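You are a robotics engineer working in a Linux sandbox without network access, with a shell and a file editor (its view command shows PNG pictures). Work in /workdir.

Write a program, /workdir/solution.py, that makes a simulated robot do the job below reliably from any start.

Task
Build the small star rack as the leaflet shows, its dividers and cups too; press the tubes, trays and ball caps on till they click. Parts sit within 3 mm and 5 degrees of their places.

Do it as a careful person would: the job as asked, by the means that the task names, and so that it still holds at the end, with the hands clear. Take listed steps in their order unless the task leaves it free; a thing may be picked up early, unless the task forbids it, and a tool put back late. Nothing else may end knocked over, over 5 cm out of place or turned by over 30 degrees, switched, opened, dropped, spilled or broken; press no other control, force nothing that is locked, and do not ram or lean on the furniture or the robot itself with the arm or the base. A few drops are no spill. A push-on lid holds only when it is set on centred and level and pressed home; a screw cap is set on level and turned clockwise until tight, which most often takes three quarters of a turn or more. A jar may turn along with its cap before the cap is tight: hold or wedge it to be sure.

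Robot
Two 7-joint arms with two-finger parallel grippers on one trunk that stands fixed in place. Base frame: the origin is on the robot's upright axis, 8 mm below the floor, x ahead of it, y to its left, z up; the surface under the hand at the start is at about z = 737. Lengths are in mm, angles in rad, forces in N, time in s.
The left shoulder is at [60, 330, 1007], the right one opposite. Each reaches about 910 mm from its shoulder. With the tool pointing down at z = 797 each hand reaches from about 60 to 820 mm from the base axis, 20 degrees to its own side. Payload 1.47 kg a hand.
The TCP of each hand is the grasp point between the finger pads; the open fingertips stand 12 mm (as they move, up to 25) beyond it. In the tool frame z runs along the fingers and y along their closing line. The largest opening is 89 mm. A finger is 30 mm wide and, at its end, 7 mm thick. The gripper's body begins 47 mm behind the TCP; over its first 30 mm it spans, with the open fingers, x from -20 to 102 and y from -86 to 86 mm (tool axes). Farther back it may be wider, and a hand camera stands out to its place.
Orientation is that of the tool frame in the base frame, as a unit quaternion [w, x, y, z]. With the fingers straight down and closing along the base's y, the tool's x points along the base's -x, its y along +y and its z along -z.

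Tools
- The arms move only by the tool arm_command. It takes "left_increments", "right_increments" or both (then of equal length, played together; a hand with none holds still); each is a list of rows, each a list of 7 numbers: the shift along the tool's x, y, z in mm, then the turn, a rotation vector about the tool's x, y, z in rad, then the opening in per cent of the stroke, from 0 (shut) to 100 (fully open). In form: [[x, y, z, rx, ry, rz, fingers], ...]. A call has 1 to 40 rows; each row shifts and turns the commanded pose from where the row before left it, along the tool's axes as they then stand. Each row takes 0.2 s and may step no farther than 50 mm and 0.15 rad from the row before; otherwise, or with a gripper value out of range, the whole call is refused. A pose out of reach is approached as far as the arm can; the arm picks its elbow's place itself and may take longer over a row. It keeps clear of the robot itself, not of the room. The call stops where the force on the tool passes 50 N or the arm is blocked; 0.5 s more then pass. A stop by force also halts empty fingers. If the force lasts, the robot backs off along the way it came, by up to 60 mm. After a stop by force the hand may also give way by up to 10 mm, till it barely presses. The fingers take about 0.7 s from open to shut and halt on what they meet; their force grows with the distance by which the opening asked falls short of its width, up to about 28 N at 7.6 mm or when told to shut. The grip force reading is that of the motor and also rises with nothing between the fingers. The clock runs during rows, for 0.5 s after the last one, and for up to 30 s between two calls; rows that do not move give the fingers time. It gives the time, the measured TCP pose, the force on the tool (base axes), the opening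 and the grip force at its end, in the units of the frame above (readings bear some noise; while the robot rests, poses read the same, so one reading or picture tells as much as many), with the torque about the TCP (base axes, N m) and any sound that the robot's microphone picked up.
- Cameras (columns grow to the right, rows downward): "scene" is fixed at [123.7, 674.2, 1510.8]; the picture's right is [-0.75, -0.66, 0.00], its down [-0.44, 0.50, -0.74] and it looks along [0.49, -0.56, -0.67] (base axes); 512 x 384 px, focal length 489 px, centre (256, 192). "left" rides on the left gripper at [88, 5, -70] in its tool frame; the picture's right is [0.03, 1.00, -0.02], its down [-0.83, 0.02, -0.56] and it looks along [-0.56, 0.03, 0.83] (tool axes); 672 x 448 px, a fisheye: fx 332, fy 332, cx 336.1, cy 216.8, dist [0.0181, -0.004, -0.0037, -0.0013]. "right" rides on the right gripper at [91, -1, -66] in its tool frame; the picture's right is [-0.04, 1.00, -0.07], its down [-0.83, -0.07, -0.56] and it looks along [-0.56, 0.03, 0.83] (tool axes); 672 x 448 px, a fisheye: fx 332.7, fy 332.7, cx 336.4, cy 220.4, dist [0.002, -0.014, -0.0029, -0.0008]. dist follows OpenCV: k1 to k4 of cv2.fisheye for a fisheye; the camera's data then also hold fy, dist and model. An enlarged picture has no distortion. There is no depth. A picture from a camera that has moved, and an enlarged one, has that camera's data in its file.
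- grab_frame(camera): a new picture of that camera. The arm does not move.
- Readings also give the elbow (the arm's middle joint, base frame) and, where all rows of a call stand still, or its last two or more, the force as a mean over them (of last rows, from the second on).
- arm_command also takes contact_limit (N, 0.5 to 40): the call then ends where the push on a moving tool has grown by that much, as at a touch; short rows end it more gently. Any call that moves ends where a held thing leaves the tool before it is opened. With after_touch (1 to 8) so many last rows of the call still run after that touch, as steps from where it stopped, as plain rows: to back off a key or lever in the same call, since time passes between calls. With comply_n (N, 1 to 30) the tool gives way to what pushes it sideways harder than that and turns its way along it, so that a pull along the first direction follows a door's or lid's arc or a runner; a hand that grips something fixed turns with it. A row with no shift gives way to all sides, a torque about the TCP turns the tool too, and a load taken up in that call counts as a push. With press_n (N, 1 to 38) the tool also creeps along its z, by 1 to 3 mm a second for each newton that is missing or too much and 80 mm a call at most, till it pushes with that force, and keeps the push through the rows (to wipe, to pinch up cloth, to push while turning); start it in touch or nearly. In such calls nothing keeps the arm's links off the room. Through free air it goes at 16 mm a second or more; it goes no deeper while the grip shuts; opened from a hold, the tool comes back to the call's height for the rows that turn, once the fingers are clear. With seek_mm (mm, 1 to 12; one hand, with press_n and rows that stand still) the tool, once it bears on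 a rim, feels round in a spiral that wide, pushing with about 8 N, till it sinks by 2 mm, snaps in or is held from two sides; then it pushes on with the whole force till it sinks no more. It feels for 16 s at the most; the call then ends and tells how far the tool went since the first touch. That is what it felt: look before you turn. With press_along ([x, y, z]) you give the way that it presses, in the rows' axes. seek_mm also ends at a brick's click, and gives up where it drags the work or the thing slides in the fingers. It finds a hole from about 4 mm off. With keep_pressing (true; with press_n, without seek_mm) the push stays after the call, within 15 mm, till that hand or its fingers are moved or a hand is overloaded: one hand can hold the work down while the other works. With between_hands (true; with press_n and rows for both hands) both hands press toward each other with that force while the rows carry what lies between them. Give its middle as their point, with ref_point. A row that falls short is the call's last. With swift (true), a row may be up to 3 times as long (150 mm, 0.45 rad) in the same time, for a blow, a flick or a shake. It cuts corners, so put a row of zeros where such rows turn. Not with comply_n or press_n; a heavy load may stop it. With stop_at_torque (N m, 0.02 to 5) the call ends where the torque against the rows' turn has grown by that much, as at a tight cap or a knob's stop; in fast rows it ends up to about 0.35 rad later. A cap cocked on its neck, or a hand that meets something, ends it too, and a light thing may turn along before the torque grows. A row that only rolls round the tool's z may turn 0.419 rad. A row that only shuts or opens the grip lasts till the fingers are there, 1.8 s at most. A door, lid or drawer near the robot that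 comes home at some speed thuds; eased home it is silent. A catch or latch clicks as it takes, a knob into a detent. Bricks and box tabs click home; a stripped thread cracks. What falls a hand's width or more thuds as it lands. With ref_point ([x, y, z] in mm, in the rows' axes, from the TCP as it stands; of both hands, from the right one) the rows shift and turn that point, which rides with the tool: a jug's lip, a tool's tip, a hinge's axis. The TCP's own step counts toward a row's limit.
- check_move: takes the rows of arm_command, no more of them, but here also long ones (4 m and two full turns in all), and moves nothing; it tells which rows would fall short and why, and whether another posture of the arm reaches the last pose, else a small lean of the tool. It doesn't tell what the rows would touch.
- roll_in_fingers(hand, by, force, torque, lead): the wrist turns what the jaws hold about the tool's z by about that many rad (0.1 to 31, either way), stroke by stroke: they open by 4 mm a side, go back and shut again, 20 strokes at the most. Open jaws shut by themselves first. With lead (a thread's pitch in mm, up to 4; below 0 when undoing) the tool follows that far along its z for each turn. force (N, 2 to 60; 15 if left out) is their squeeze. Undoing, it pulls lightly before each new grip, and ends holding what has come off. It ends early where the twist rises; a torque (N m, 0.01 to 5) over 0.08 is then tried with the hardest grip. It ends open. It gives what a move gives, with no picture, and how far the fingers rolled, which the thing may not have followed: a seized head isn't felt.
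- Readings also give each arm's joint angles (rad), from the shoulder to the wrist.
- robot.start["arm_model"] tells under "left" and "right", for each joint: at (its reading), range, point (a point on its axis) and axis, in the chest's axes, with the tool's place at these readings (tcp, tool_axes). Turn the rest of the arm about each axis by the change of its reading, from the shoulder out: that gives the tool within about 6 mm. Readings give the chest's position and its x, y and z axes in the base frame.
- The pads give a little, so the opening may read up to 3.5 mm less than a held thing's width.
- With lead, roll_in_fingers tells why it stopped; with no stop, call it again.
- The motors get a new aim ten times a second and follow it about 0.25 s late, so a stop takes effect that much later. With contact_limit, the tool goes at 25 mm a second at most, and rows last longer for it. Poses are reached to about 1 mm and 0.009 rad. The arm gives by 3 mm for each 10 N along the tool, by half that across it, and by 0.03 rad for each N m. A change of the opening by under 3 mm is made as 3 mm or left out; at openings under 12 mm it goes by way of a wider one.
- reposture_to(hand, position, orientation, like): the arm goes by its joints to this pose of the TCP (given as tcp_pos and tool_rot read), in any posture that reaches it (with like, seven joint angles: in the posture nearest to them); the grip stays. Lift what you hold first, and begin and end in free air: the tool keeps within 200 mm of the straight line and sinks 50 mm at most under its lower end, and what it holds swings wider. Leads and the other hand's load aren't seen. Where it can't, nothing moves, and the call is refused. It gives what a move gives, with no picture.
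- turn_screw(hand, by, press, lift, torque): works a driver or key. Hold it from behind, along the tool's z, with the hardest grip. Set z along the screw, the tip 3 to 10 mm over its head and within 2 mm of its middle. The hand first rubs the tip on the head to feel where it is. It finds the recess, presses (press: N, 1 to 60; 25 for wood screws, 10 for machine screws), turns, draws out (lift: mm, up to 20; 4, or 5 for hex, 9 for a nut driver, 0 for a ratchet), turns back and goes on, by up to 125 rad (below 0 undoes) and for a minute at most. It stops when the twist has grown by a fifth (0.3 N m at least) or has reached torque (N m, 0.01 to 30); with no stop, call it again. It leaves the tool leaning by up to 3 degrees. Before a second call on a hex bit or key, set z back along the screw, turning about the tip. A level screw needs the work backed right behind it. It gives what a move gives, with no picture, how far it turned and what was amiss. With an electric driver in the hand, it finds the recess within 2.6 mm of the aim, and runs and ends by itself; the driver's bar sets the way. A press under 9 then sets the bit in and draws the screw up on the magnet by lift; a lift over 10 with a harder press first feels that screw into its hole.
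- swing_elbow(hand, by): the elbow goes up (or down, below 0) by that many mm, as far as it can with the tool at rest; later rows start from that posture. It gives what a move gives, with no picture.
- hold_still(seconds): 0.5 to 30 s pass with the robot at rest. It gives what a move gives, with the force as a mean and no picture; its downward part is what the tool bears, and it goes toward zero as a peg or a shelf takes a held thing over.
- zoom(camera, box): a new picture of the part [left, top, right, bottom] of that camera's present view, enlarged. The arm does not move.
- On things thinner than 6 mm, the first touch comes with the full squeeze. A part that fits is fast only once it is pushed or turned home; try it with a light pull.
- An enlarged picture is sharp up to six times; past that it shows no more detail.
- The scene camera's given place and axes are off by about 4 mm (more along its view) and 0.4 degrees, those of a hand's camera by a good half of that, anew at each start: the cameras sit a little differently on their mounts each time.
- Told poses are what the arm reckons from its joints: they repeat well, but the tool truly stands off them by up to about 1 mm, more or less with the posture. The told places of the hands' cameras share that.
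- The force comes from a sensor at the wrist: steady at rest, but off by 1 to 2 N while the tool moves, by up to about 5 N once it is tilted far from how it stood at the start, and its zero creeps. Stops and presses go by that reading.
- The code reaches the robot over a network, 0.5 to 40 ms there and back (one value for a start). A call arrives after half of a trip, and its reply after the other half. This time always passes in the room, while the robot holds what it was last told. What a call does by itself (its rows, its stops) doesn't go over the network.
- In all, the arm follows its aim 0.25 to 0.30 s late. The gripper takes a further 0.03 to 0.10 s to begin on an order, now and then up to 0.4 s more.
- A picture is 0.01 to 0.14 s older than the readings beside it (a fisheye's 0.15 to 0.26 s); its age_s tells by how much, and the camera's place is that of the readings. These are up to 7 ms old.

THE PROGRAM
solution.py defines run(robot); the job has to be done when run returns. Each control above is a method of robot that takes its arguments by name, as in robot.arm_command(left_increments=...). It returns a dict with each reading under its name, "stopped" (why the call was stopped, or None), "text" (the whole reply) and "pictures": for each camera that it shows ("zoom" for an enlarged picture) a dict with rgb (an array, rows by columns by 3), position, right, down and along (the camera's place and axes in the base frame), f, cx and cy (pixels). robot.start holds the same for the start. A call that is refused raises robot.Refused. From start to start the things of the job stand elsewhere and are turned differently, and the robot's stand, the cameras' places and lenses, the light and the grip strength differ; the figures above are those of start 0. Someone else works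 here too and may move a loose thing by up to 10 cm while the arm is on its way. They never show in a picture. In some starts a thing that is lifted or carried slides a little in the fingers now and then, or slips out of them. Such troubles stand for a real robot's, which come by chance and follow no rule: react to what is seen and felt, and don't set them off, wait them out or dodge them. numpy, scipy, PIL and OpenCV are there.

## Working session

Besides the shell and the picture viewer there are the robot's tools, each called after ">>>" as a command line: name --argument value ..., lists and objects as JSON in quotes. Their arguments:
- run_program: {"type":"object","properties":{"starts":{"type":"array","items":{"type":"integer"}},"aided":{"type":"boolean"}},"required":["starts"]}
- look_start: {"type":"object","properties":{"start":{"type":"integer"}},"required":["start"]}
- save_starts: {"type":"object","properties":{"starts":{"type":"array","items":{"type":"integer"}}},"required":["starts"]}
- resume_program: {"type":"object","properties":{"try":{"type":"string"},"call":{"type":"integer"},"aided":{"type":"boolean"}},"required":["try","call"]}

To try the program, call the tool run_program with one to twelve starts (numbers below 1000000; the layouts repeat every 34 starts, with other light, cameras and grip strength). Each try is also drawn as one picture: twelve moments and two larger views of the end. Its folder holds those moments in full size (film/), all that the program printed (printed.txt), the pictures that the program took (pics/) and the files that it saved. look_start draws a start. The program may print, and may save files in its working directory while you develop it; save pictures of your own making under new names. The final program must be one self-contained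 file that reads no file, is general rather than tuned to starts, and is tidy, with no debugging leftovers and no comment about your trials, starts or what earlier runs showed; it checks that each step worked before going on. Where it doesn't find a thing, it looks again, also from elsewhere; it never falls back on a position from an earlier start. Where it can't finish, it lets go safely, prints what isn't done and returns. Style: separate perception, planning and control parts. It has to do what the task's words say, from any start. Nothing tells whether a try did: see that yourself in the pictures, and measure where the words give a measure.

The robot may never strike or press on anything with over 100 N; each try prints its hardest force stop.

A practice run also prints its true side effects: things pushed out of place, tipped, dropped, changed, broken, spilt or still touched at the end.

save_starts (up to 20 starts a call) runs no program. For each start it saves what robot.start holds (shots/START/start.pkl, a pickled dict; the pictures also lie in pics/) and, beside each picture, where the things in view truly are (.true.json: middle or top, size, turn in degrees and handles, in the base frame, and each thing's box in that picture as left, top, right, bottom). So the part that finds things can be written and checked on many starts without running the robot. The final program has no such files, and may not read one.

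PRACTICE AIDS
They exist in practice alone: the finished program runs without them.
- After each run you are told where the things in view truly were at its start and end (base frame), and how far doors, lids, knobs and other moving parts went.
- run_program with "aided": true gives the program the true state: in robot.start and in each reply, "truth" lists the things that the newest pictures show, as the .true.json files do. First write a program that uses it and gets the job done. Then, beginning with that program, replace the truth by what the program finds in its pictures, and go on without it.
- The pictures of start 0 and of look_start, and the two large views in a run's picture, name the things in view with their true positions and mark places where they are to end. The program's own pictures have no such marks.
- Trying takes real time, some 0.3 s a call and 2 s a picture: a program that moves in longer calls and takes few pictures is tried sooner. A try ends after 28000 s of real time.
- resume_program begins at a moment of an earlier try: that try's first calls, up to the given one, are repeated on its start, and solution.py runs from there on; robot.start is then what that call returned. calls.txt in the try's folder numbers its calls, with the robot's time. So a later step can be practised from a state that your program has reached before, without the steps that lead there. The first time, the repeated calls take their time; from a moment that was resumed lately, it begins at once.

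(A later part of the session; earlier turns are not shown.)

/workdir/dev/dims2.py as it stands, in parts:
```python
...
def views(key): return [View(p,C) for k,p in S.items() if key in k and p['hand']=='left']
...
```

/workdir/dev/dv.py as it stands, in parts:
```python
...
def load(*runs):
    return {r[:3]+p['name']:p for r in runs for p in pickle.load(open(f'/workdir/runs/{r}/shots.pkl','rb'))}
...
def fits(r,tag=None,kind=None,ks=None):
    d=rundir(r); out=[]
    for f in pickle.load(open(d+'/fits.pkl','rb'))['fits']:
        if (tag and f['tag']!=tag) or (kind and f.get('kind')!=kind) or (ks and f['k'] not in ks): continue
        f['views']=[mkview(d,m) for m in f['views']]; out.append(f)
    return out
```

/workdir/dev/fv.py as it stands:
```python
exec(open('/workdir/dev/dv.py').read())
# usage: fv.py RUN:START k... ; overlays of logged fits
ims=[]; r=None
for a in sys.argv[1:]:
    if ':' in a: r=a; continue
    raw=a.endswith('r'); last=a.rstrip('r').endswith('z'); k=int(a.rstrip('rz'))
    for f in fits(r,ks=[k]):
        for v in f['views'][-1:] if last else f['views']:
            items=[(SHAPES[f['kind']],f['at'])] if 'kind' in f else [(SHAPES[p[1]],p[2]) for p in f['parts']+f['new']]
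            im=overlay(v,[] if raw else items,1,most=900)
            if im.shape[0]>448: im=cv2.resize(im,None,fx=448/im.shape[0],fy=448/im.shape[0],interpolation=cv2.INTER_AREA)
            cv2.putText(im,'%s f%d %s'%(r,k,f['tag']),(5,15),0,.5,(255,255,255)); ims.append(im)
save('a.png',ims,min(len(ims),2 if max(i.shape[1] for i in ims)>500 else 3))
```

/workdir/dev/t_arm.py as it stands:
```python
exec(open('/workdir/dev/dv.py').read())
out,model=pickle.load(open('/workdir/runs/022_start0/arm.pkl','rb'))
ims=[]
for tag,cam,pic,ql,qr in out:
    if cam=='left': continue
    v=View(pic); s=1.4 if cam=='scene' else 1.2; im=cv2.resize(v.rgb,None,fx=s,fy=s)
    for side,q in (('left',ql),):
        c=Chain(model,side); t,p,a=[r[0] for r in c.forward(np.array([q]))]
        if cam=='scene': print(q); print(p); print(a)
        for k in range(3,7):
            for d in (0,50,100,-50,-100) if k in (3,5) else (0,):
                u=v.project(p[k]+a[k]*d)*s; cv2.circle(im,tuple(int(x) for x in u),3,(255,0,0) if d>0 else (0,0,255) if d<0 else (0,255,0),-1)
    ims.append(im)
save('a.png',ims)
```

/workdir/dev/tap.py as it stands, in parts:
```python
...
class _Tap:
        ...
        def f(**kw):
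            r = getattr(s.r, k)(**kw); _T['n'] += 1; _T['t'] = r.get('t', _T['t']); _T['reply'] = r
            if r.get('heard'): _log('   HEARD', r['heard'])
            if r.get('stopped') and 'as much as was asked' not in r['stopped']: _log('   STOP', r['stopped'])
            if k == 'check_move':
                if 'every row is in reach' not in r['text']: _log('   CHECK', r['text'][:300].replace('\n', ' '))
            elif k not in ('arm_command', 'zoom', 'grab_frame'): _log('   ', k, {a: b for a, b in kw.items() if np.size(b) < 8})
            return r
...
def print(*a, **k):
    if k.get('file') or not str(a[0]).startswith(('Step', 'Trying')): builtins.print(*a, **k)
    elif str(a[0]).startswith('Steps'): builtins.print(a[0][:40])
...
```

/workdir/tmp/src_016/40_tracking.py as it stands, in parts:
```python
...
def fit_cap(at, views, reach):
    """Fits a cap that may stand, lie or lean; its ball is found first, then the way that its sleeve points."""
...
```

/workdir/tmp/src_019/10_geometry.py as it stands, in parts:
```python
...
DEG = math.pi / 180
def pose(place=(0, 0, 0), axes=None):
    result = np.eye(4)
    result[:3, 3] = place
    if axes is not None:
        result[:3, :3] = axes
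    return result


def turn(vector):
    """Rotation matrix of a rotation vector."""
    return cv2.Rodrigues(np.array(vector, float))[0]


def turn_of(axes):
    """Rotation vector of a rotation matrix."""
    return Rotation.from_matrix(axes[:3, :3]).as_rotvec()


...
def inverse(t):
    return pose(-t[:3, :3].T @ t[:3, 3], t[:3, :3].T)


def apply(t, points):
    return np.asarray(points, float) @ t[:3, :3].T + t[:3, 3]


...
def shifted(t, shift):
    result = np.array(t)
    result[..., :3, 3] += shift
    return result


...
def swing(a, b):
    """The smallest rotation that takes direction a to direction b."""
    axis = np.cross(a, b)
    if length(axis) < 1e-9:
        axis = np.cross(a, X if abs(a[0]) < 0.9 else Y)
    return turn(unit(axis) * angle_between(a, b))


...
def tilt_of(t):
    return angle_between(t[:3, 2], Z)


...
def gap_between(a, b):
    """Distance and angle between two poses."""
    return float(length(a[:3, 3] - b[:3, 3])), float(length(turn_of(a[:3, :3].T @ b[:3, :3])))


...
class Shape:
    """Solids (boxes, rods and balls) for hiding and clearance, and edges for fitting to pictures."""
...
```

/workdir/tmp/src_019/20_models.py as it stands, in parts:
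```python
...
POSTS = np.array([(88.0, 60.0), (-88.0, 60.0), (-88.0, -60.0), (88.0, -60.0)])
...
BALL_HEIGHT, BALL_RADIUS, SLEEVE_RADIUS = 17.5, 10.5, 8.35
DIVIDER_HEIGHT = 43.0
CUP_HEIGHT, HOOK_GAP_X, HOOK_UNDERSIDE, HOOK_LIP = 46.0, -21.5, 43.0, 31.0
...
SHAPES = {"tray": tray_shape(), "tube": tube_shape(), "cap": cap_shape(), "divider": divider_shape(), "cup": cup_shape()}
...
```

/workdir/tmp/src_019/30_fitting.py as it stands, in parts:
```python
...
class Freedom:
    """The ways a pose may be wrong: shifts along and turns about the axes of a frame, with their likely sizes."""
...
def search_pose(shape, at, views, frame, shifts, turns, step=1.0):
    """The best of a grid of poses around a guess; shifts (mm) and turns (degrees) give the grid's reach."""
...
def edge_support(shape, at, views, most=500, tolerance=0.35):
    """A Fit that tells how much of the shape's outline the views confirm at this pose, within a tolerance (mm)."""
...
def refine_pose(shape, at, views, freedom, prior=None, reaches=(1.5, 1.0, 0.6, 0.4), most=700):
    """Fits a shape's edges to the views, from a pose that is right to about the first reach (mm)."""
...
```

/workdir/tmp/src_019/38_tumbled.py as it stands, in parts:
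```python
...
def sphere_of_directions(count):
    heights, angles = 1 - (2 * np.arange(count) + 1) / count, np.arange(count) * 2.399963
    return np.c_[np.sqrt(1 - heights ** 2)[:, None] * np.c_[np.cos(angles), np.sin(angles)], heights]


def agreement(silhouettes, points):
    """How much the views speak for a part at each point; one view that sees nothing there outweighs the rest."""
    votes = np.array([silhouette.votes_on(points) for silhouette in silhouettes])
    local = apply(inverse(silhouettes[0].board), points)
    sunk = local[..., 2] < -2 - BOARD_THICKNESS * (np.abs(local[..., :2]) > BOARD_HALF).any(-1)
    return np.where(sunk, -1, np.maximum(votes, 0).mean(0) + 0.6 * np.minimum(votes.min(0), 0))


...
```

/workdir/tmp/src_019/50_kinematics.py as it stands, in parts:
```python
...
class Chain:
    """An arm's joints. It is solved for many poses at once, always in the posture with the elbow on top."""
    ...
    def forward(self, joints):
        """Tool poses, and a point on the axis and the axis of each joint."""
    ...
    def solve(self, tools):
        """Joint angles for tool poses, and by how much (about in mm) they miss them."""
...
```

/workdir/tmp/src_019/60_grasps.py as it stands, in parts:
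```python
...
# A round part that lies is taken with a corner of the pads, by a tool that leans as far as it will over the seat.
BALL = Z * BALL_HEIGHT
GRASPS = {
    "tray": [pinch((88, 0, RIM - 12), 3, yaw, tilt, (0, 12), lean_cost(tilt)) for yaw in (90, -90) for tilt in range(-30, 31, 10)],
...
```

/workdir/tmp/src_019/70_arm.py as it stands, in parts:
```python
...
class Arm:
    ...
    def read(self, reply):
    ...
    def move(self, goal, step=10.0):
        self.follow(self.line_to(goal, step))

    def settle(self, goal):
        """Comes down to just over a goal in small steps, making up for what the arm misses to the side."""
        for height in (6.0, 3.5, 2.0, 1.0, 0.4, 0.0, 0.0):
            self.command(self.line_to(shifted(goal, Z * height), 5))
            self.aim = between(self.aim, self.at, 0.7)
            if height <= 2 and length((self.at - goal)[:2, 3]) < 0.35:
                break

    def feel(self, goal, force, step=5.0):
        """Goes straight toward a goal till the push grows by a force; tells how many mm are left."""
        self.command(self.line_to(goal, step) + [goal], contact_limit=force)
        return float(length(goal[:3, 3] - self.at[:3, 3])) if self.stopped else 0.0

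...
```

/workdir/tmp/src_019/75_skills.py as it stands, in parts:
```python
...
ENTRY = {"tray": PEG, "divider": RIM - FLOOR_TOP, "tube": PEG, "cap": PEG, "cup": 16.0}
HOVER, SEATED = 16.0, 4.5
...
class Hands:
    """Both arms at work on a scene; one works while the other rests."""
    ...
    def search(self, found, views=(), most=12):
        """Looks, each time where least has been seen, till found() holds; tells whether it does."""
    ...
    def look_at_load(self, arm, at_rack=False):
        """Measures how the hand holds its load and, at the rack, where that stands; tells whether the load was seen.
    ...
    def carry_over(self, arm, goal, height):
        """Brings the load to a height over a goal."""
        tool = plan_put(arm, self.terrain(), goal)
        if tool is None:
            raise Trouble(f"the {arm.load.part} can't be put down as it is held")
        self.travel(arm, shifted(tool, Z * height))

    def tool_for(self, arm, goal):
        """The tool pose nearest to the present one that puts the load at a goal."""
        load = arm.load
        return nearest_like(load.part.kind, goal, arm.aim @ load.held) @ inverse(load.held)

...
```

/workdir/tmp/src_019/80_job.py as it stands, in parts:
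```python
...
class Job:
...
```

>>> run_program --starts '[0]'

```text
start 0: the program ran to its end; ended at 25 s after 8 calls; force stops 0; side effects: none; picture: runs/022_start0/film.png
truly, at the start (base frame, mm): pink star tray middle [632.0, -16.0, 775.0], turned 99.0 degrees; purple divider middle [446.0, 55.0, 767.0], turned -179.0 degrees; purple divider middle [411.0, 37.0, 767.0], turned -155.0 degrees; purple divider middle [489.0, -103.0, 767.0], turned -177.0 degrees; purple divider middle [431.0, -96.0, 767.0], turned 166.0 degrees; purple hanging cup middle [410.0, 310.0, 768.0], turned 56.0 degrees; purple hanging cup middle [405.0, -267.0, 768.0], turned -1.0 degrees; yellow star tray middle [703.0, -328.0, 772.0], turned 130.0 degrees; orange star tray middle [611.0, 231.0, 775.0], turned 0.0 degrees; white tube middle [554.0, -310.0, 780.0], turned -96.0 degrees; white tube middle [484.0, 195.0, 780.0], turned -15.0 degrees; white tube middle [467.0, 297.0, 780.0], turned -154.0 degrees; white tube middle [517.0, -236.0, 780.0], turned -20.0 degrees; blue tube middle [453.0, 251.0, 780.0], turned 70.0 degrees; blue tube middle [523.0, -289.0, 780.0], turned 96.0 degrees; blue tube middle [489.0, 165.0, 780.0], turned -101.0 degrees
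truly, at the end (base frame, mm): pink star tray middle [632.0, -16.0, 775.0], turned 99.0 degrees; purple divider middle [446.0, 55.0, 767.0], turned -179.0 degrees; purple divider middle [411.0, 37.0, 767.0], turned -155.0 degrees; purple divider middle [489.0, -103.0, 767.0], turned -177.0 degrees; purple divider middle [431.0, -96.0, 767.0], turned 166.0 degrees; purple hanging cup middle [410.0, 310.0, 768.0], turned 56.0 degrees; purple hanging cup middle [405.0, -267.0, 768.0], turned -1.0 degrees; yellow star tray middle [703.0, -328.0, 772.0], turned 130.0 degrees; orange star tray middle [611.0, 231.0, 775.0], turned 0.0 degrees; white tube middle [554.0, -310.0, 780.0], turned -96.0 degrees; white tube middle [484.0, 195.0, 780.0], turned -15.0 degrees; white tube middle [467.0, 297.0, 780.0], turned -154.0 degrees; white tube middle [517.0, -236.0, 780.0], turned -20.0 degrees; blue tube middle [453.0, 251.0, 780.0], turned 70.0 degrees; blue tube middle [523.0, -289.0, 780.0], turned 96.0 degrees; blue tube middle [489.0, 165.0, 780.0], turned -101.0 degrees
wall 16 sim 25 cpu 1 calls 8
```

```bash
cd /workdir; python dev/t_arm.py
```

```text
[ 0.6  -0.25  0.29  2.56  0.09  0.82 -0.33]
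[[  59.9   330.   1007.  ]
 [  59.9   330.   1007.  ]
 [   0.85  370.15 1291.19]
 [  32.88  330.31 1303.41]
 [ 236.21  105.12 1126.54]
 [ 236.21  105.12 1126.54]
 [ 288.4    50.01 1029.45]]
[[ 0.    0.   -1.  ]
 [ 0.56  0.83  0.  ]
 [ 0.2  -0.14 -0.97]
 [ 0.77  0.64  0.07]
 [-0.5   0.53  0.68]
 [ 0.73  0.69  0.  ]
 [ 0.   -0.    1.  ]]
```

View /workdir/tmp/a.png

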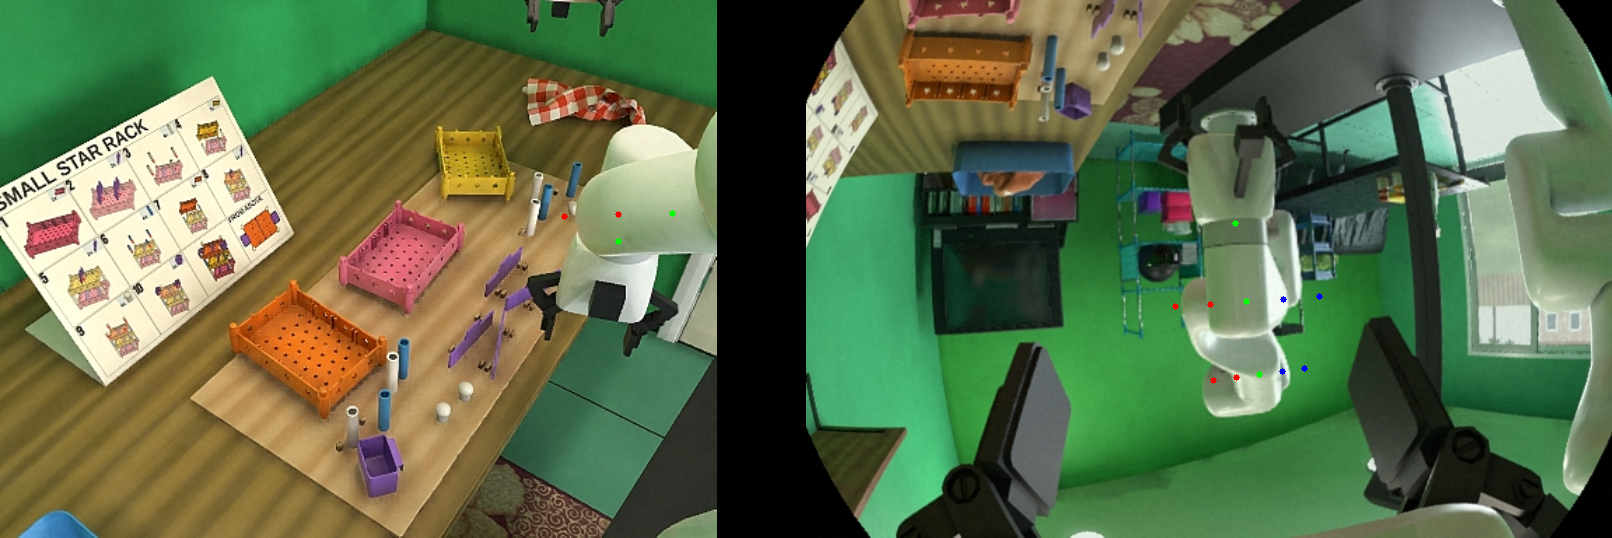

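```bash
cd /workdir; cat > dev/t_arm2.py <<'E'
exec(open('/workdir/dev/dv.py').read())
from scipy.optimize import least_squares
D=pickle.load(open('/workdir/runs/019_start4/fits.pkl','rb'))
st=D['states'][max(k for k in D['states'] if k<670)]
c=Chain(st['model'],'right'); rack=[p for p in st['parts'] if p[3] is not None][0][2]
print('posts',apply(rack,np.c_[POSTS,[272]*4]))
for k,dz,q3 in ((110,-62,0.6),(99,-30,0.8)):
    t=shifted([f for f in D['fits'] if f['k']==k][0]['views'][0]['tool'],Z*dz)
    q0=c.solve(t[None])[0][0]
    for w in (0,q3):
        def res(q):
            r=c.forward(q[None])[0][0]; return np.r_[r[:3,3]-t[:3,3],250*turn_of(r@inverse(t)),300*(q[2]-w)]
        q=least_squares(res,q0).x; _,p,a=[r[0] for r in c.forward(q[None])]
        print(k,q,'elbow',p[3],'wrist',p[4],'bulge',p[4]+90*a[5],'way',t[:3,2])
E
python dev/t_arm2.py; grep -h "meet the other" -B3 -A0 runs/019_start*/log.txt | grep -E "pick\?" | sed -E 's/ +/ /g' | cut -c1-100 | sort -u -k6 | head; grep -m1 "meet the other" runs/019_start4/log.txt
```

```text
posts [[ 532.03 -154.51 1013.52]
 [ 548.52   20.71 1014.13]
 [ 429.04   31.95 1014.28]
 [ 412.56 -143.28 1013.67]]
110 [ 0.93  0.5   0.    1.91  0.35  0.74 -1.78] elbow [ 172.74 -180.05 1238.13] wrist [ 343.68   47.67 1032.59] bulge [ 289.68  116.78 1052.77] way [-0.18  0.15 -0.97]
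110 [ 0.37  0.59  0.6   1.92 -0.14  0.71 -1.46] elbow [ 235.37 -229.31 1225.51] wrist [ 361.41   31.46 1026.95] bulge [ 287.76   78.96 1047.43] way [-0.18  0.15 -0.97]
99 [ 1.24  0.4   0.    1.91 -0.31  0.77  1.46] elbow [ 112.74 -177.26 1256.98] wrist [ 212.13  111.37 1083.39] bulge [ 125.04  121.95 1063.28] way [ 0.23  0.01 -0.97]
99 [ 0.54  0.54  0.8   1.88 -0.77  0.94  1.74] elbow [ 197.08 -203.26 1238.89] wrist [ 233.19  111.9  1088.27] bulge [ 146.76   96.87 1068.17] way [ 0.23  0.01 -0.97]
 813.2 #638 pick? white cap [ 217. -219. 743.] left grasp 11 w21 lean 27 slant 0.00 cost 13.6
 808.9 #629 pick? white cap [ 217. -219. 743.] left grasp 11 w21 lean 27 slant 0.00 cost 5.6
 813.2 #634 pick? white cap [ 217. -219. 743.] left grasp 11 w21 lean 27 slant 0.00 cost 9.6
 813.2 #636 pick? white cap [ 217. -219. 743.] left grasp 7 w21 lean 33 slant 0.00 cost 10.8
 813.2 #640 pick? white cap [ 217. -219. 743.] left grasp 7 w21 lean 33 slant 0.00 cost 14.8
 813.2 #632 pick? white cap [ 217. -219. 743.] left grasp 7 w21 lean 33 slant 0.00 cost 6.8
 830.8 #642 pick? white cap [369. 170. 751.] right grasp 5 w21 lean 49 slant 0.00 cost 2.2
 720.1 #572    CHECK left hand would fall short: row 11, 12, 13, 14 (row 11: the arm would meet the other arm; short by 41.0 mm and 0.035 rad; no clear posture reaches the last pose from here; it does with the tool turned by [-0.471, 0.0, -0.227] rad about the base axes)
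```

```bash
cd /workdir; cat > dev/t_q3.py <<'E'
import glob,re,numpy as np,sys
R=[]
for f in glob.glob('/workdir/runs/%s_start*/log.txt'%sys.argv[1]):
    for l in open(f):
        m=re.search(r'go (\w) \d+ \[([^\]]*)\] tilt (\d+).* q3 (\S+)',l)
        if m:
            p=np.array(m[2].split(),float); s=1 if m[1]=='l' else -1
            R.append((s,np.degrees(np.arctan2(330-s*p[1],p[0]-60)),np.hypot(330-s*p[1],p[0]-60),int(m[3]),float(m[4])))
R=np.array(R)
for s in (1,-1):
    for lo in (-40,0,20,30,40,45,50,55,60):
        hi={-40:0,0:20,20:30,30:40,60:90}.get(lo,lo+5)
        q=R[(R[:,0]==s)&(R[:,1]>=lo)&(R[:,1]<hi),4]
        if len(q): print(s,lo,len(q),np.percentile(q,[0,5,50,95,100]).round(1))
E
python dev/t_q3.py 019
```

```text
1 -40 122 [-1.8 -0.7  0.2  1.3  2. ]
1 0 124 [-0.5 -0.3  0.3  1.   1.2]
1 20 168 [-0.7  0.   0.4  1.2  2. ]
1 30 165 [-0.2  0.1  0.6  1.7  2.2]
1 40 47 [0.2 0.2 0.5 1.2 2.1]
1 45 36 [-0.4 -0.4  0.6  2.1  2.1]
1 50 34 [0.2 0.2 0.5 2.  2. ]
1 55 40 [-0.3 -0.3  0.6  1.1  2.1]
1 60 55 [-0.1  0.   0.6  1.5  1.6]
-1 -40 181 [-1.3 -0.5  0.   1.   2. ]
-1 0 154 [-0.3 -0.   0.2  0.7  1.6]
-1 20 236 [-0.2  0.1  0.4  0.7  2.1]
-1 30 127 [0.  0.2 0.5 1.1 1.4]
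-1 40 67 [0.1 0.2 0.5 1.6 2. ]
-1 45 31 [0.3 0.4 0.7 1.4 2.2]
-1 50 41 [0.2 0.2 0.6 2.  2.1]
-1 55 42 [0.1 0.1 0.6 2.1 2.3]
-1 60 35 [0.1 0.2 0.6 1.5 1.7]
```

```bash
cd /workdir; cat mkres; grep "== STEP 3\|== STEP 9" runs/019_start10/log.txt | head -8; cat > tmp/ins.py <<'E'

def _seat(self, arm, seat):
    scene, part = self.scene, arm.load.part
    entry = ENTRY[part.kind]
    self.carry_over(arm, scene.rack @ seat, entry + HOVER)
    for force in (8.0, 13.0):
        res = []
        for r in (0.8, 1.6):
            for k in range(6):
                self.look_at_load(arm, True); before = scene.rack; held = arm.load.held
                tool = shifted(self.tool_for(arm, scene.rack @ seat), r * turn(Z * k * math.pi / 3) @ X)
                arm.settle(shifted(tool, Z * (entry + 2.5)))
                left = arm.feel(shifted(tool, Z * (entry - 7 - (force - 4) * 0.4)), force, 1.5)
                z = arm.at[2, 3] - tool[2, 3]; f = arm.force
                arm.move(shifted(arm.aim, Z * (tool[2, 3] + entry + HOVER - arm.aim[2, 3])), 6)
                self.look_at_load(arm, True)
                res.append('%.1f%s/%.0f/r%.1f/h%.1f' % (z, '!' * bool(left), f[2], gap_between(before @ seat, scene.rack @ seat)[0], gap_between(held, arm.load.held)[0]))
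        builtins.print(part.kind, force, ' '.join(res))
    raise SystemExit
Hands.seat = _seat
Job.leave = lambda s: None
E
```

```text
#!/bin/bash
# mkres RUN START CALL : build a program that resumes from the job state saved at that call
cd /workdir
python - $1 $2 $3 <<'PY'
import sys,pickle,base64
r=pickle.load(open('/workdir/runs/%03d_start%s/fits.pkl'%(int(sys.argv[1]),sys.argv[2]),'rb'))['states']
if int(sys.argv[3]) not in r: print('states at',list(r)); sys.exit(1)
open('tmp/res.py','w').write('''
import base64
_S = pickle.loads(base64.b64decode(%r))
def _arm_init(s, robot, side):
    mount, told, aim, asked, busy, lens = _S['arms'][side == 'right']
    s.robot, s.side, s.chain, s.load, s.busy, s.clicks = robot, side, Chain(_S['model'], side), None, busy, 0; s.failures = []
    s.read(robot.hold_still(seconds=0.5)); s.aim, s.asked, s.mount, s.told_mount = aim, asked, mount, told
    s.lens = View.__new__(View); s.lens.__dict__.update(lens)
Arm.__init__ = _arm_init
def _survey(s):
    s.scene.board = _S['board']
    for c, k, at, seat, home in _S['parts']:
        p = Part(c, k, at); p.seat, p.home = seat, home; s.scene.parts.append(p)
Hands.survey = _survey
''' % base64.b64encode(pickle.dumps(r[int(sys.argv[3])])))
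PY
[ $? = 0 ] && cat $4 </dev/null >> tmp/res.py && ./mk tmp/res.py
 164.9 #101 == STEP 3 white tube cpu 31
 266.0 #198 == STEP 3 white tube cpu 36
 313.7 #234 == STEP 3 white tube cpu 39
 348.5 #264 == STEP 3 white tube cpu 41
 824.4 #688 == STEP 9 white cap cpu 61
 839.2 #697 == STEP 9 white cap cpu 63
 900.0 #753 == STEP 9 white cap cpu 67
 943.7 #780 == STEP 9 white cap cpu 76
```

```bash
cd /workdir; sed -i 's/raise SystemExit/raise ValueError/' tmp/ins.py; ./mkres 19 10 101 tmp/ins.py
```

```text
(no output)
```

>>> resume_program --try "019_start10" --call 101

```text
start 10: the program ran to its end; ended at 382 s after 265 calls; force stops 0; side effects: mini tube3 is still touched; picture: runs/023_start10/film.png
truly, at the start (base frame, mm): pink star tray middle [551.0, -22.0, 773.0], turned -55.0 degrees; purple divider middle [399.0, 104.0, 764.0], turned 167.0 degrees; purple divider middle [361.0, 96.0, 764.0], turned 173.0 degrees; purple divider middle [375.0, -41.0, 764.0], turned 160.0 degrees; purple divider middle [330.0, -48.0, 764.0], turned 171.0 degrees; purple hanging cup middle [422.0, 336.0, 766.0], turned -2.0 degrees; purple hanging cup middle [306.0, -274.0, 766.0], turned -79.0 degrees; yellow star tray middle [568.0, 245.0, 773.0], turned -90.0 degrees; orange star tray middle [555.0, -348.0, 769.0], turned 18.0 degrees; white tube middle [427.0, -222.0, 778.0], turned 129.0 degrees; white tube middle [473.0, 336.0, 778.0], turned 174.0 degrees; white tube middle [414.0, -333.0, 778.0], turned 83.0 degrees; white tube middle [389.0, -186.0, 778.0], turned 94.0 degrees; blue tube middle [460.0, 271.0, 778.0], turned -77.0 degrees; blue tube middle [464.0, 307.0, 778.0], turned -14.0 degrees; blue tube middle [464.0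, 175.0, 778.0], turned 113.0 degrees
truly, at the end (base frame, mm): pink star tray middle [510.0, -41.0, 773.0], turned -83.0 degrees; purple divider middle [399.0, 104.0, 764.0], turned 167.0 degrees; purple divider middle [361.0, 96.0, 764.0], turned 173.0 degrees; purple divider middle [506.0, -1.0, 780.0], turned 97.0 degrees; purple divider middle [516.0, -80.0, 780.0], turned 97.0 degrees; purple hanging cup middle [422.0, 336.0, 766.0], turned -2.0 degrees; purple hanging cup middle [306.0, -274.0, 766.0], turned -79.0 degrees; yellow star tray middle [568.0, 245.0, 773.0], turned -90.0 degrees; orange star tray middle [555.0, -348.0, 769.0], turned 18.0 degrees; white tube middle [427.0, -222.0, 778.0], turned 129.0 degrees; white tube middle [473.0, 336.0, 778.0], turned 174.0 degrees; white tube middle [414.0, -333.0, 778.0], turned 83.0 degrees; white tube middle [463.0, -136.0, 854.0], turned 112.0 degrees; blue tube middle [460.0, 271.0, 778.0], turned -77.0 degrees; blue tube middle [464.0, 307.0, 778.0], turned -14.0 degrees; blue tube middle [464.0, 175.0, 778.0], turned 113.0 degrees
tube 8.0 3.6/0/r1.8/h0.8 4.4/0/r0.3/h0.1 2.7/0/r0.7/h0.0 3.7/0/r1.4/h0.1 3.3/0/r2.0/h0.2 10.0!/-0/r1.7/h1.2 11.1!/0/r0.7/h0.1 3.9/-0/r0.6/h0.1 3.4/0/r1.3/h0.1 3.5/0/r2.5/h0.2 3.3/0/r2.2/h0.1 3.3/0/r2.5/h2.3
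tube 13.0 1.8/0/r0.8/h0.3 1.7/1/r0.5/h0.2 1.4/0/r0.8/h0.1 1.4/0/r1.4/h0.1 1.4/0/r2.3/h0.1 1.6/1/r2.0/h0.4 9.8!/0/r1.7/h0.7 9.3!/0/r1.7/h0.3 1.1/1/r1.6/h0.1 2.2/0/r2.2/h0.2 1.3/2/r2.8/h0.2 1.8/0/r2.2/h1.2
ValueError
wall 402 sim 382 cpu 13 calls 265
```

```bash
cd /workdir; ./lg 19 10 1068 1130 all | grep -v "STEP\|SEARCH\| go " | cut -c1-140 | tail -16; k=$(./lg 19 10 1100 1124 | grep "held cap" | tail -1 | sed -E 's/.* f([0-9]+) .*/\1/'); python dev/fv.py 19:10 ${k}z ${k}zr 19:3 92r
```

```text
1101.5 #908 refit white cap f168 True s0.78 [405.5 196.4 750.2] tilt 83 moved [1.1 1 -0.3] r[0 0 4.4]
1101.5 #908 pick? white cap [393 198 752.] right grasp 5 w21 lean 49 slant -0.00 cost 2.2
1107.1 #910 feel r 5.0 left 0.0 off [-0.1 0.6 -0.1] r[-0.1 0.1 -0.1] F [-1.1 -0.5 4.]
1108.0 #911 opening 0 -> 20.3 F [-1.3 -0.4 5.3]
1110.8 #914 held cap f169 s0.67 n110 moved [-1.6 -0.2 0.5] r[-7 -4.8 7.]
1110.8 #914 SEAT
1116.2 #918 rack f170 True s0.80 moved [-0.2 0.3 -1.6] r[-0.4 0.3 0.] tilt 0.39
1116.2 #918 held cap f171 s0.75 n106 moved [0.7 0.2 -1.9] r[0.2 -0.2 0.]
1119.7 #922 settle 4 [0.2 0.1 1.3] r[0 -0.1 0.]
1122.1 #923 feel r 4.0 left 0.0 off [0.3 -0.2 -0.6] r[0 -0.1 0.] F [-1.2 0.7 1.2]
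1123.0 #924 feel r 4.0 left 0.0 off [0.4 -0.4 0.4] r[0 -0.1 0.] F [-1.1 0.2 2.5]
1124.0 #925 HEARD thud
1124.0 #925 opening 30.0 -> 30.4 F [-1.1 0.6 1.1]
1125.6 #926 FINISH
1125.6 #926 PRESS
1129.3 #929 rack f172 True s0.71 moved [-0.2 -0.7 0.5] r[0.2 -0.5 -0.2] tilt 0.31
```

View /workdir/tmp/a.png

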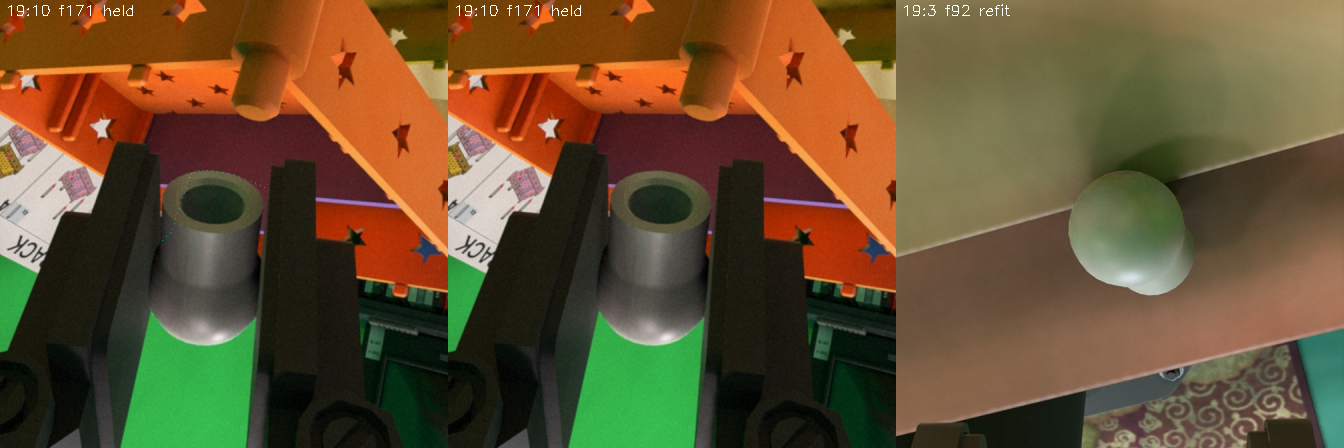

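```bash
cd /workdir; sed -i "s/for force in (8.0, 13.0)/for force in (4.0, 6.5, 10.0)/; s/for r in (0.8, 1.6)/for r in (0.0, 1.2)/; s/for k in range(6)/for k in range(6 if r else 2)/; s|h%.1f'|h%.0f'|; s|gap_between(held, arm.load.held)\[0\]|angle_between(held[:3, 2], arm.load.held[:3, 2]) / DEG|" tmp/ins.py; ./mkres 19 10 780 tmp/ins.py
```

```text
(no output)
```

>>> resume_program --try "019_start10" --call 780

```text
start 10: the program ran to its end; ended at 1174 s after 284 calls; force stops 0; side effects: mini ball1 on the floor; mini ball0 is still touched; picture: runs/024_start10/film.png
truly, at the start (base frame, mm): pink star tray middle [551.0, -22.0, 773.0], turned -55.0 degrees; purple divider middle [399.0, 104.0, 764.0], turned 167.0 degrees; purple divider middle [361.0, 96.0, 764.0], turned 173.0 degrees; purple divider middle [375.0, -41.0, 764.0], turned 160.0 degrees; purple divider middle [330.0, -48.0, 764.0], turned 171.0 degrees; purple hanging cup middle [422.0, 336.0, 766.0], turned -2.0 degrees; purple hanging cup middle [306.0, -274.0, 766.0], turned -79.0 degrees; yellow star tray middle [568.0, 245.0, 773.0], turned -90.0 degrees; orange star tray middle [555.0, -348.0, 769.0], turned 18.0 degrees; white tube middle [427.0, -222.0, 778.0], turned 129.0 degrees; white tube middle [473.0, 336.0, 778.0], turned 174.0 degrees; white tube middle [414.0, -333.0, 778.0], turned 83.0 degrees; white tube middle [389.0, -186.0, 778.0], turned 94.0 degrees; blue tube middle [460.0, 271.0, 778.0], turned -77.0 degrees; blue tube middle [464.0, 307.0, 778.0], turned -14.0 degrees; blue tube middle [464.0, 175.0, 778.0], turned 113.0 degrees
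truly, at the end (base frame, mm): pink star tray middle [524.0, -22.0, 773.0], turned -84.0 degrees; purple divider middle [524.0, -22.0, 886.0], turned -84.0 degrees; purple divider middle [524.0, -22.0, 993.0], turned 96.0 degrees; purple divider middle [519.0, 18.0, 780.0], turned 96.0 degrees; purple divider middle [528.0, -62.0, 780.0], turned 96.0 degrees; purple hanging cup middle [423.0, 336.0, 766.0], turned -2.0 degrees; purple hanging cup middle [307.0, -274.0, 766.0], turned -79.0 degrees; yellow star tray middle [524.0, -22.0, 879.0], turned -84.0 degrees; orange star tray middle [524.0, -22.0, 985.0], turned 96.0 degrees; white tube middle [593.0, -103.0, 826.0], turned 159.0 degrees; white tube middle [455.0, 59.0, 826.0], turned 144.0 degrees; white tube middle [473.0, -116.0, 826.0], turned 112.0 degrees; white tube middle [575.0, 72.0, 826.0], turned 137.0 degrees; blue tube middle [575.0, 72.0, 932.0], turned -77.0 degrees; blue tube middle [455.0, 59.0, 932.0], turned -35.0 degrees; blue tube middle [593.0, -103.0, 932.0], turned 65.0 degrees
cap 4.0 9.1!/2/r0.9/h0 5.6/2/r0.2/h0 10.2!/2/r0.1/h0 10.4!/2/r1.2/h0 8.9!/3/r0.8/h0 6.1/2/r0.3/h0 5.3/2/r0.2/h0 9.5!/2/r0.5/h0
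cap 6.5 2.9/2/r0.6/h0 8.9!/2/r0.3/h0 9.9!/2/r0.4/h0 10.0!/2/r0.2/h0 9.5!/3/r0.3/h0 4.3/2/r1.3/h0 4.1/2/r1.4/h0 9.2!/1/r0.4/h0
cap 10.0 3.1/2/r0.5/h0 2.7/2/r0.5/h0 9.2!/1/r0.5/h0 1.8/2/r1.5/h0 9.1!/2/r0.3/h0 3.3/2/r0.4/h0 3.3/2/r0.3/h0 8.8!/2/r0.7/h0
ValueError
wall 385 sim 1174 cpu 14 calls 284
```

```bash
cd /workdir; cat > dev/t_slip.py <<'E'
import glob,re,numpy as np,sys,collections
for d in sorted(glob.glob('/workdir/runs/0*_start*/log.txt')):
    r=int(d.split('/')[3][:3])
    if r<int(sys.argv[1]): continue
    out=[]; t0=None; n=0; kind=None; first=True
    for l in open(d):
        w=l.split()
        if len(w)<3 or not w[1].startswith('#'): continue
        t=float(w[0])
        if 'pick?' in l and 'grasp' in l: kind=w[4]+re.search(r'grasp (\d+)',l)[1]
        if re.search(r'opening 0 ->',l) : t0=t; n+=1; first=True
        if 'left the tool' in l: out.append('%s OUT@%.0f+%.1f'%(kind,t,t-t0))
        m=re.search(r'held (\w+) .* moved \[([^\]]*)\] r\[([^\]]*)\]',l)
        if m and t0:
            p=np.array(m[2].split(),float); a=np.array(m[3].split(),float)
            if np.abs(p).max()>(3.5 if first else 2.5) or np.abs(a).max()>(12 if first else 5): out.append('%s@%.0f+%.1f %s%s'%(kind,t,t-t0,p.round().astype(int),a.round().astype(int)))
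            first=False
    if out: print(d.split('/')[3],n,re.sub(' +',' ','; '.join(out))[:400])
E
python dev/t_slip.py 11
```

```text
012_start1 9 tray11 OUT@74+10.3; divider3@126+7.1 [0 0 9][-2 -1 0]; tube2@262+2.8 [-5 0 5][0 3 0]; tube2@267+7.8 [ 5 0 -5][ 0 -2 0]
014_start1 15 tube1@203+9.1 [-4 0 4][0 3 0]; tube1@576+7.3 [-3 0 3][0 2 0]
014_start2 6 cap14 OUT@107+5.8; divider3@203+7.9 [-3 0 9][ 0 -8 0]; divider3@242+47.6 [3 0 2][ 0 -1 0]; divider3 OUT@273+78.3
014_start4 3 divider3@156+12.4 [ 4 0 -3][1 5 0]; divider3@170+27.1 [ 3 0 -3][1 2 0]; divider3@184+40.7 [ 7 0 -10][1 1 0]
016_start0 21 tube1@516+7.2 [ 4 0 -3][ 0 -2 0]; cap1@776+6.5 [ 1 0 -1][-1 -2 -7]
016_start1 18 tube2@307+2.5 [-6 0 6][0 3 0]; tube2@314+9.2 [ 5 0 -4][ 0 -2 0]; tube1@584+7.4 [-4 0 3][0 3 0]; divider2@695+6.5 [ 1 0 -4][0 0 0]; cap5 OUT@774+6.3; cap7@816+18.8 [0 0 0][-6 0 -5]
016_start2 16 cap14@98+7.3 [-3 0 3][-6 -5 1]; divider3@153+8.0 [-3 0 1][1 0 0]; tube2@309+6.4 [-3 0 3][0 1 0]; tray10@690+7.2 [ 2 0 -4][0 0 0]; tray10@705+22.3 [-2 -1 3][0 0 1]; tray10@714+31.1 [ 2 0 -3][0 0 0]
016_start4 15 divider3@117+7.6 [ 0 0 -3][ 0 0 -1]; tube1@263+2.7 [-3 0 4][0 2 0]; tube1@267+6.4 [ 4 0 -4][ 0 -2 0]
017_start15 3 divider3 OUT@113+1.8
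019_start10 29 divider4 OUT@500+2.1; cap3 OUT@838+1.7; cap25@930+6.9 [-1 0 1][ 5 -5 6]; cap7@975+2.8 [0 0 0][ -2 -22 2]
019_start3 20 tube2@508+5.6 [0 0 5][0 4 0]; cap12@884+7.8 [ 0 0 -3][ 1 -2 0]
019_start4 26 tube1@266+2.8 [-3 0 4][1 2 0]; divider3@710+7.0 [-3 0 -1][0 0 0]
019_start5 20 divider3@178+8.0 [-3 0 1][0 0 0]; tray10@673+7.3 [0 0 5][0 0 0]
019_start6 22 cap8@810+10.1 [0 0 0][6 0 4]
019_start7 19 cap11@843+8.6 [-3 0 -1][ 0 -2 2]; cap11@849+14.7 [-11 0 13][-1 -1 -2]; cap11@852+17.7 [ 0 0 -1][ 6 -1 7]; cap11@870+35.8 [-1 0 1][10 1 11]; cap8 OUT@943+6.4
019_start8 22 cap8@769+8.0 [ 1 0 -1][7 2 4]
019_start9 22 cap8@858+8.4 [0 0 0][6 2 4]; cap8@865+15.2 [0 0 0][-6 0 -4]
024_start10 1 cap8@976+8.2 [0 0 0][-7 0 -4]; cap8@1007+39.7 [0 0 0][-5 0 -3]; cap8@1016+47.9 [0 0 0][-7 0 -4]; cap8@1032+64.3 [0 0 0][6 0 3]; cap8@1032+64.3 [0 0 0][7 0 4]; cap8@1041+73.7 [0 0 0][-7 0 -4]; cap8@1048+80.8 [0 0 0][7 0 4]; cap8@1055+87.7 [0 0 0][-6 0 -4]; cap8@1072+103.8 [0 0 0][-6 0 -4]; cap8@1078+110.6 [0 0 0][7 0 4]; cap8@1085+117.6 [0 0 0][8 0 5]; cap8@1095+127.5 [0 0 0][6 0 3]; cap8@1103+135.
```

```bash
cd /workdir
sed -n '/^class Fit/,/^def calibrate_mount/p' src/30_fitting.py
```

```text
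class Fit:
    """A fitted pose; support is the share of the visible edge points that lie on an edge of the pictures."""

    def __init__(self, at, support=0.0, count=0):
        self.at, self.support, self.count = at, support, count


def search_pose(shape, at, views, frame, shifts, turns, step=1.0):
    """The best of a grid of poses around a guess; shifts (mm) and turns (degrees) give the grid's reach."""
    freedom = Freedom(frame, shifts, turns)
    seen = [(view, *visible_edges(shape, at, view, 300)) for view in views]
    seen = [(view, apply(at, points), tangents @ at[:3, :3].T) for view, points, tangents in seen if len(points) > 5]
    if not seen:
        return at
    levers = np.sqrt(np.mean(np.sum(freedom.slopes(np.vstack([s[1] for s in seen])) ** 2, 1), 0))
    reaches = np.r_[shifts, np.multiply(turns, DEG)]
    changes = grid(*[steps(reach, step / max(lever, 1e-3)) for reach, lever in zip(reaches, levers)])
    score = np.zeros(len(changes))
    for view, points, tangents in seen:
        pixels, normals, slopes = edge_geometry(view, points, tangents)
        moves = (slopes @ freedom.slopes(points)).reshape(-1, 6).astype(np.float32)
        field = cv2.GaussianBlur(view.field(), (0, 0), max(0.5, 0.45 * step * view.scale(points.mean(0))))
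        wanted = np.stack([normals[:, 0] ** 2 - normals[:, 1] ** 2, 2 * normals[:, 0] * normals[:, 1]], -1).astype(np.float32)
        for first in range(0, len(changes), 4000):
            batch = changes[first:first + 4000].astype(np.float32)
            moved = (batch @ moves.T).reshape(len(batch), -1, 2) + pixels.astype(np.float32)
            score[first:first + 4000] += sample(field, moved).reshape(len(batch), -1) @ wanted.ravel()
    score *= 1 - 0.03 * np.sum((changes / freedom.sizes) ** 2, 1)
    return freedom.motion(changes[score.argmax()]) @ at


def edge_terms(view, points, tangents, reach):
    """For edge points in the base frame: offsets (px) to the picture's edges, their weights, and their slopes."""
    pixels, normals, slopes = edge_geometry(view, points, tangents)
    reach = max(1.5, reach * view.scale(points.mean(0)))
    offsets, clear = find_edges(view, pixels, normals, reach)
    return offsets, clear / (1 + (offsets / (0.4 * reach)) ** 2), (normals[:, None] @ slopes)[:, 0]


def edge_support(shape, at, views, most=500, tolerance=0.35):
    """A Fit that tells how much of the shape's outline the views confirm at this pose, within a tolerance (mm)."""
    votes = []
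    for view in views:
        points, tangents = visible_edges(shape, at, view, most)
        if len(points):
            points = apply(at, points)
            pixels, normals, _ = edge_geometry(view, points, tangents @ at[:3, :3].T)
            reach = max(1.0, tolerance * view.scale(points.mean(0)))
            offsets, clear = find_edges(view, pixels, normals, 1.5 * reach)
            votes += list(clear * (np.abs(offsets) < reach))
    return Fit(at, float(np.mean(votes)) if votes else 0.0, len(votes))


def refine_pose(shape, at, views, freedom, prior=None, reaches=(1.5, 1.0, 0.6, 0.4), most=700):
    """Fits a shape's edges to the views, from a pose that is right to about the first reach (mm)."""
    prior = at if prior is None else prior
    offset = inverse(freedom.frame) @ at @ inverse(prior) @ freedom.frame
    change = np.r_[offset[:3, 3], turn_of(offset)]
    for reach in reaches:
        seen = [(view, *visible_edges(shape, at, view, most)) for view in views]
        for _ in range(2):
            normal = np.diag(freedom.sizes ** -2.0)
            pull = -normal @ change
            for view, points, tangents in seen:
                if len(points) > 3:
                    points = apply(at, points)
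                    offsets, weights, slopes = edge_terms(view, points, tangents @ at[:3, :3].T, reach)
                    rows = (slopes[:, None] @ freedom.slopes(points))[:, 0]
                    normal = normal + rows.T @ (rows * weights[:, None])
                    pull = pull + rows.T @ (weights * offsets)
            change = change + np.linalg.solve(normal, pull)
            at = freedom.motion(change) @ prior
    return edge_support(shape, at, views)


def register(view, shape, at):
    """Shifts a view's camera so that its picture agrees with a shape at a known pose, and tells whether it does."""
    frame = pose(at[:3, 3], view.camera[:3, :3])
    guess = search_pose(shape, at, [view], frame, (8, 8, 0), (0, 0, 0), 0.7)
    fit = refine_pose(shape, guess, [view], Freedom(frame, (4, 4, 0.5), (0, 0, 0)), at, (1.0, 0.6))
    view.camera = shifted(view.camera, at[:3, 3] - fit.at[:3, 3])
    return fit.support > 0.42 and fit.count > 50


def calibrate_mount(view, mount, opening):
```

```bash
cd /workdir; export OMP_NUM_THREADS=1; python - <<'E'
import sys; sys.path.insert(0,'dev'); from ed import *
sub(20,"DIVIDER_HEIGHT = 43.0","BALL = Z * BALL_HEIGHT\nDIVIDER_HEIGHT = 43.0")
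sub(60,"BALL = Z * BALL_HEIGHT\n","")
sub(38,'''def agreement(''','''def fit_cap(at, views):
    """Fits a cap in any attitude near a guess: first its ball, then the way that its sleeve points."""
    shape, ball, frame = SHAPES["cap"], Shape().ball(0 * Z, BALL_RADIUS), pose(apply(at, BALL))
    frame[:3, :3] = swing(Z, frame[:3, 3] - views[0].eye)
    for shifts in ((20, 20, 0), (2, 2, 16)):
        frame = search_pose(ball, frame, views, frame, shifts, (0, 0, 0), 0.9)
    centre = refine_pose(ball, frame, views, Freedom(frame, (3, 3, 8), (0, 0, 0))).at[:3, 3]

    def merit(fit):
        return (fit.support - 0.5) * fit.count

    fits = [edge_support(shape, pose(centre, swing(Z, up)) @ pose(-BALL), views, tolerance=1.0) for up in sphere_of_directions(400)[:320]]
    free = Freedom(pose(centre), (1, 1, 2), (8, 8, 8))
    return max((refine_pose(shape, fit.at, views, free) for fit in sorted(fits, key=merit)[-5:]), key=merit)


def agreement(''')
E
cat > dev/t_cap.py <<'E'
exec(open('/workdir/dev/dv.py').read())
ims=[]
for r,ks in (('19:7',(94,96,126,118,120,134,128,102,108)),('19:5',(90,119,122,133)),('19:3',(92,)),('19:10',(141,165,168)),('19:4',(99,107))):
    for f in fits(r,ks=ks):
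        v=f['views'][0]; t=time.time(); g=fit_cap(f['prior'],[v]); 
        print(r,f['k'],'s%.2f n%d'%(g.support,g.count),'ball',apply(g.at,BALL).round(1),'tilt %.0f'%(tilt_of(g.at)/DEG),'| was',apply(f['at'],BALL).round(1),'%.0f'%(tilt_of(f['at'])/DEG),'%.1fs'%(time.time()-t))
E
python dev/t_cap.py
```

```text
19:7 94 s0.89 n88 ball [ 335.1 -232.4  752.3] tilt 47 | was [ 334.1 -231.   752.3] 0 0.5s
19:7 96 s0.87 n87 ball [ 335.1 -231.7  750.9] tilt 47 | was [ 335.2 -232.9  752. ] 0 0.5s
19:7 102 s0.94 n89 ball [458.4  29.9 752.3] tilt 83 | was [458.4  29.9 752.6] 83 0.5s
19:7 108 s0.97 n90 ball [ 390.5 -530.   752.9] tilt 83 | was [ 390.5 -530.   752.9] 83 0.5s
19:7 118 s0.43 n74 ball [369.4  42.7 765. ] tilt 53 | was [395.3  44.8 755.3] 0 0.5s
19:7 120 s0.46 n97 ball [349.8 212.8 733.9] tilt 66 | was [347.  232.8 745. ] 83 0.5s
19:7 126 s0.95 n98 ball [ 336.  -231.9  752.3] tilt 47 | was [ 336.3 -232.8  744.9] 83 0.5s
19:7 128 s0.94 n98 ball [ 336.  -231.8  752. ] tilt 48 | was [ 335.9 -231.9  752.6] 47 0.5s
19:7 134 s0.30 n37 ball [406.6 159.1 760.8] tilt 21 | was [393.3 170.3 753. ] 83 0.4s
19:5 90 s0.96 n98 ball [ 308.3 -145.1  753.1] tilt 48 | was [ 305.9 -144.6  753.9] 0 0.5s
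19:5 119 s0.96 n84 ball [ 308.5 -144.7  752.6] tilt 47 | was [ 308.8 -143.6  749.7] 83 0.5s
19:5 122 s0.96 n97 ball [ 308.3 -145.1  753. ] tilt 48 | was [ 309.6 -144.9  748.2] 83 0.5s
19:5 133 s0.95 n97 ball [ 308.6 -144.5  752.4] tilt 48 | was [ 307.6 -144.6  753.5] 0 0.5s
19:3 92 s0.86 n90 ball [ 336.2 -228.9  738.4] tilt 48 | was [ 337.6 -229.3  747.1] 0 0.5s
19:10 141 s0.93 n134 ball [398.2 198.7 752.2] tilt 107 | was [405.  198.4 753.5] 83 0.5s
19:10 165 s0.91 n116 ball [387.  199.2 752.2] tilt 131 | was [403.3 193.6 760.5] 0 0.5s
19:10 168 s0.82 n141 ball [388.2 199.3 749.5] tilt 126 | was [388.3 199.1 752.3] 83 0.5s
19:4 99 s0.92 n90 ball [321.4 187.1 751. ] tilt 83 | was [321.4 187.  751.1] 83 0.5s
19:4 107 s0.89 n141 ball [ 276.  -387.1  751.7] tilt 83 | was [ 276.  -387.1  751.7] 83 0.5s
```

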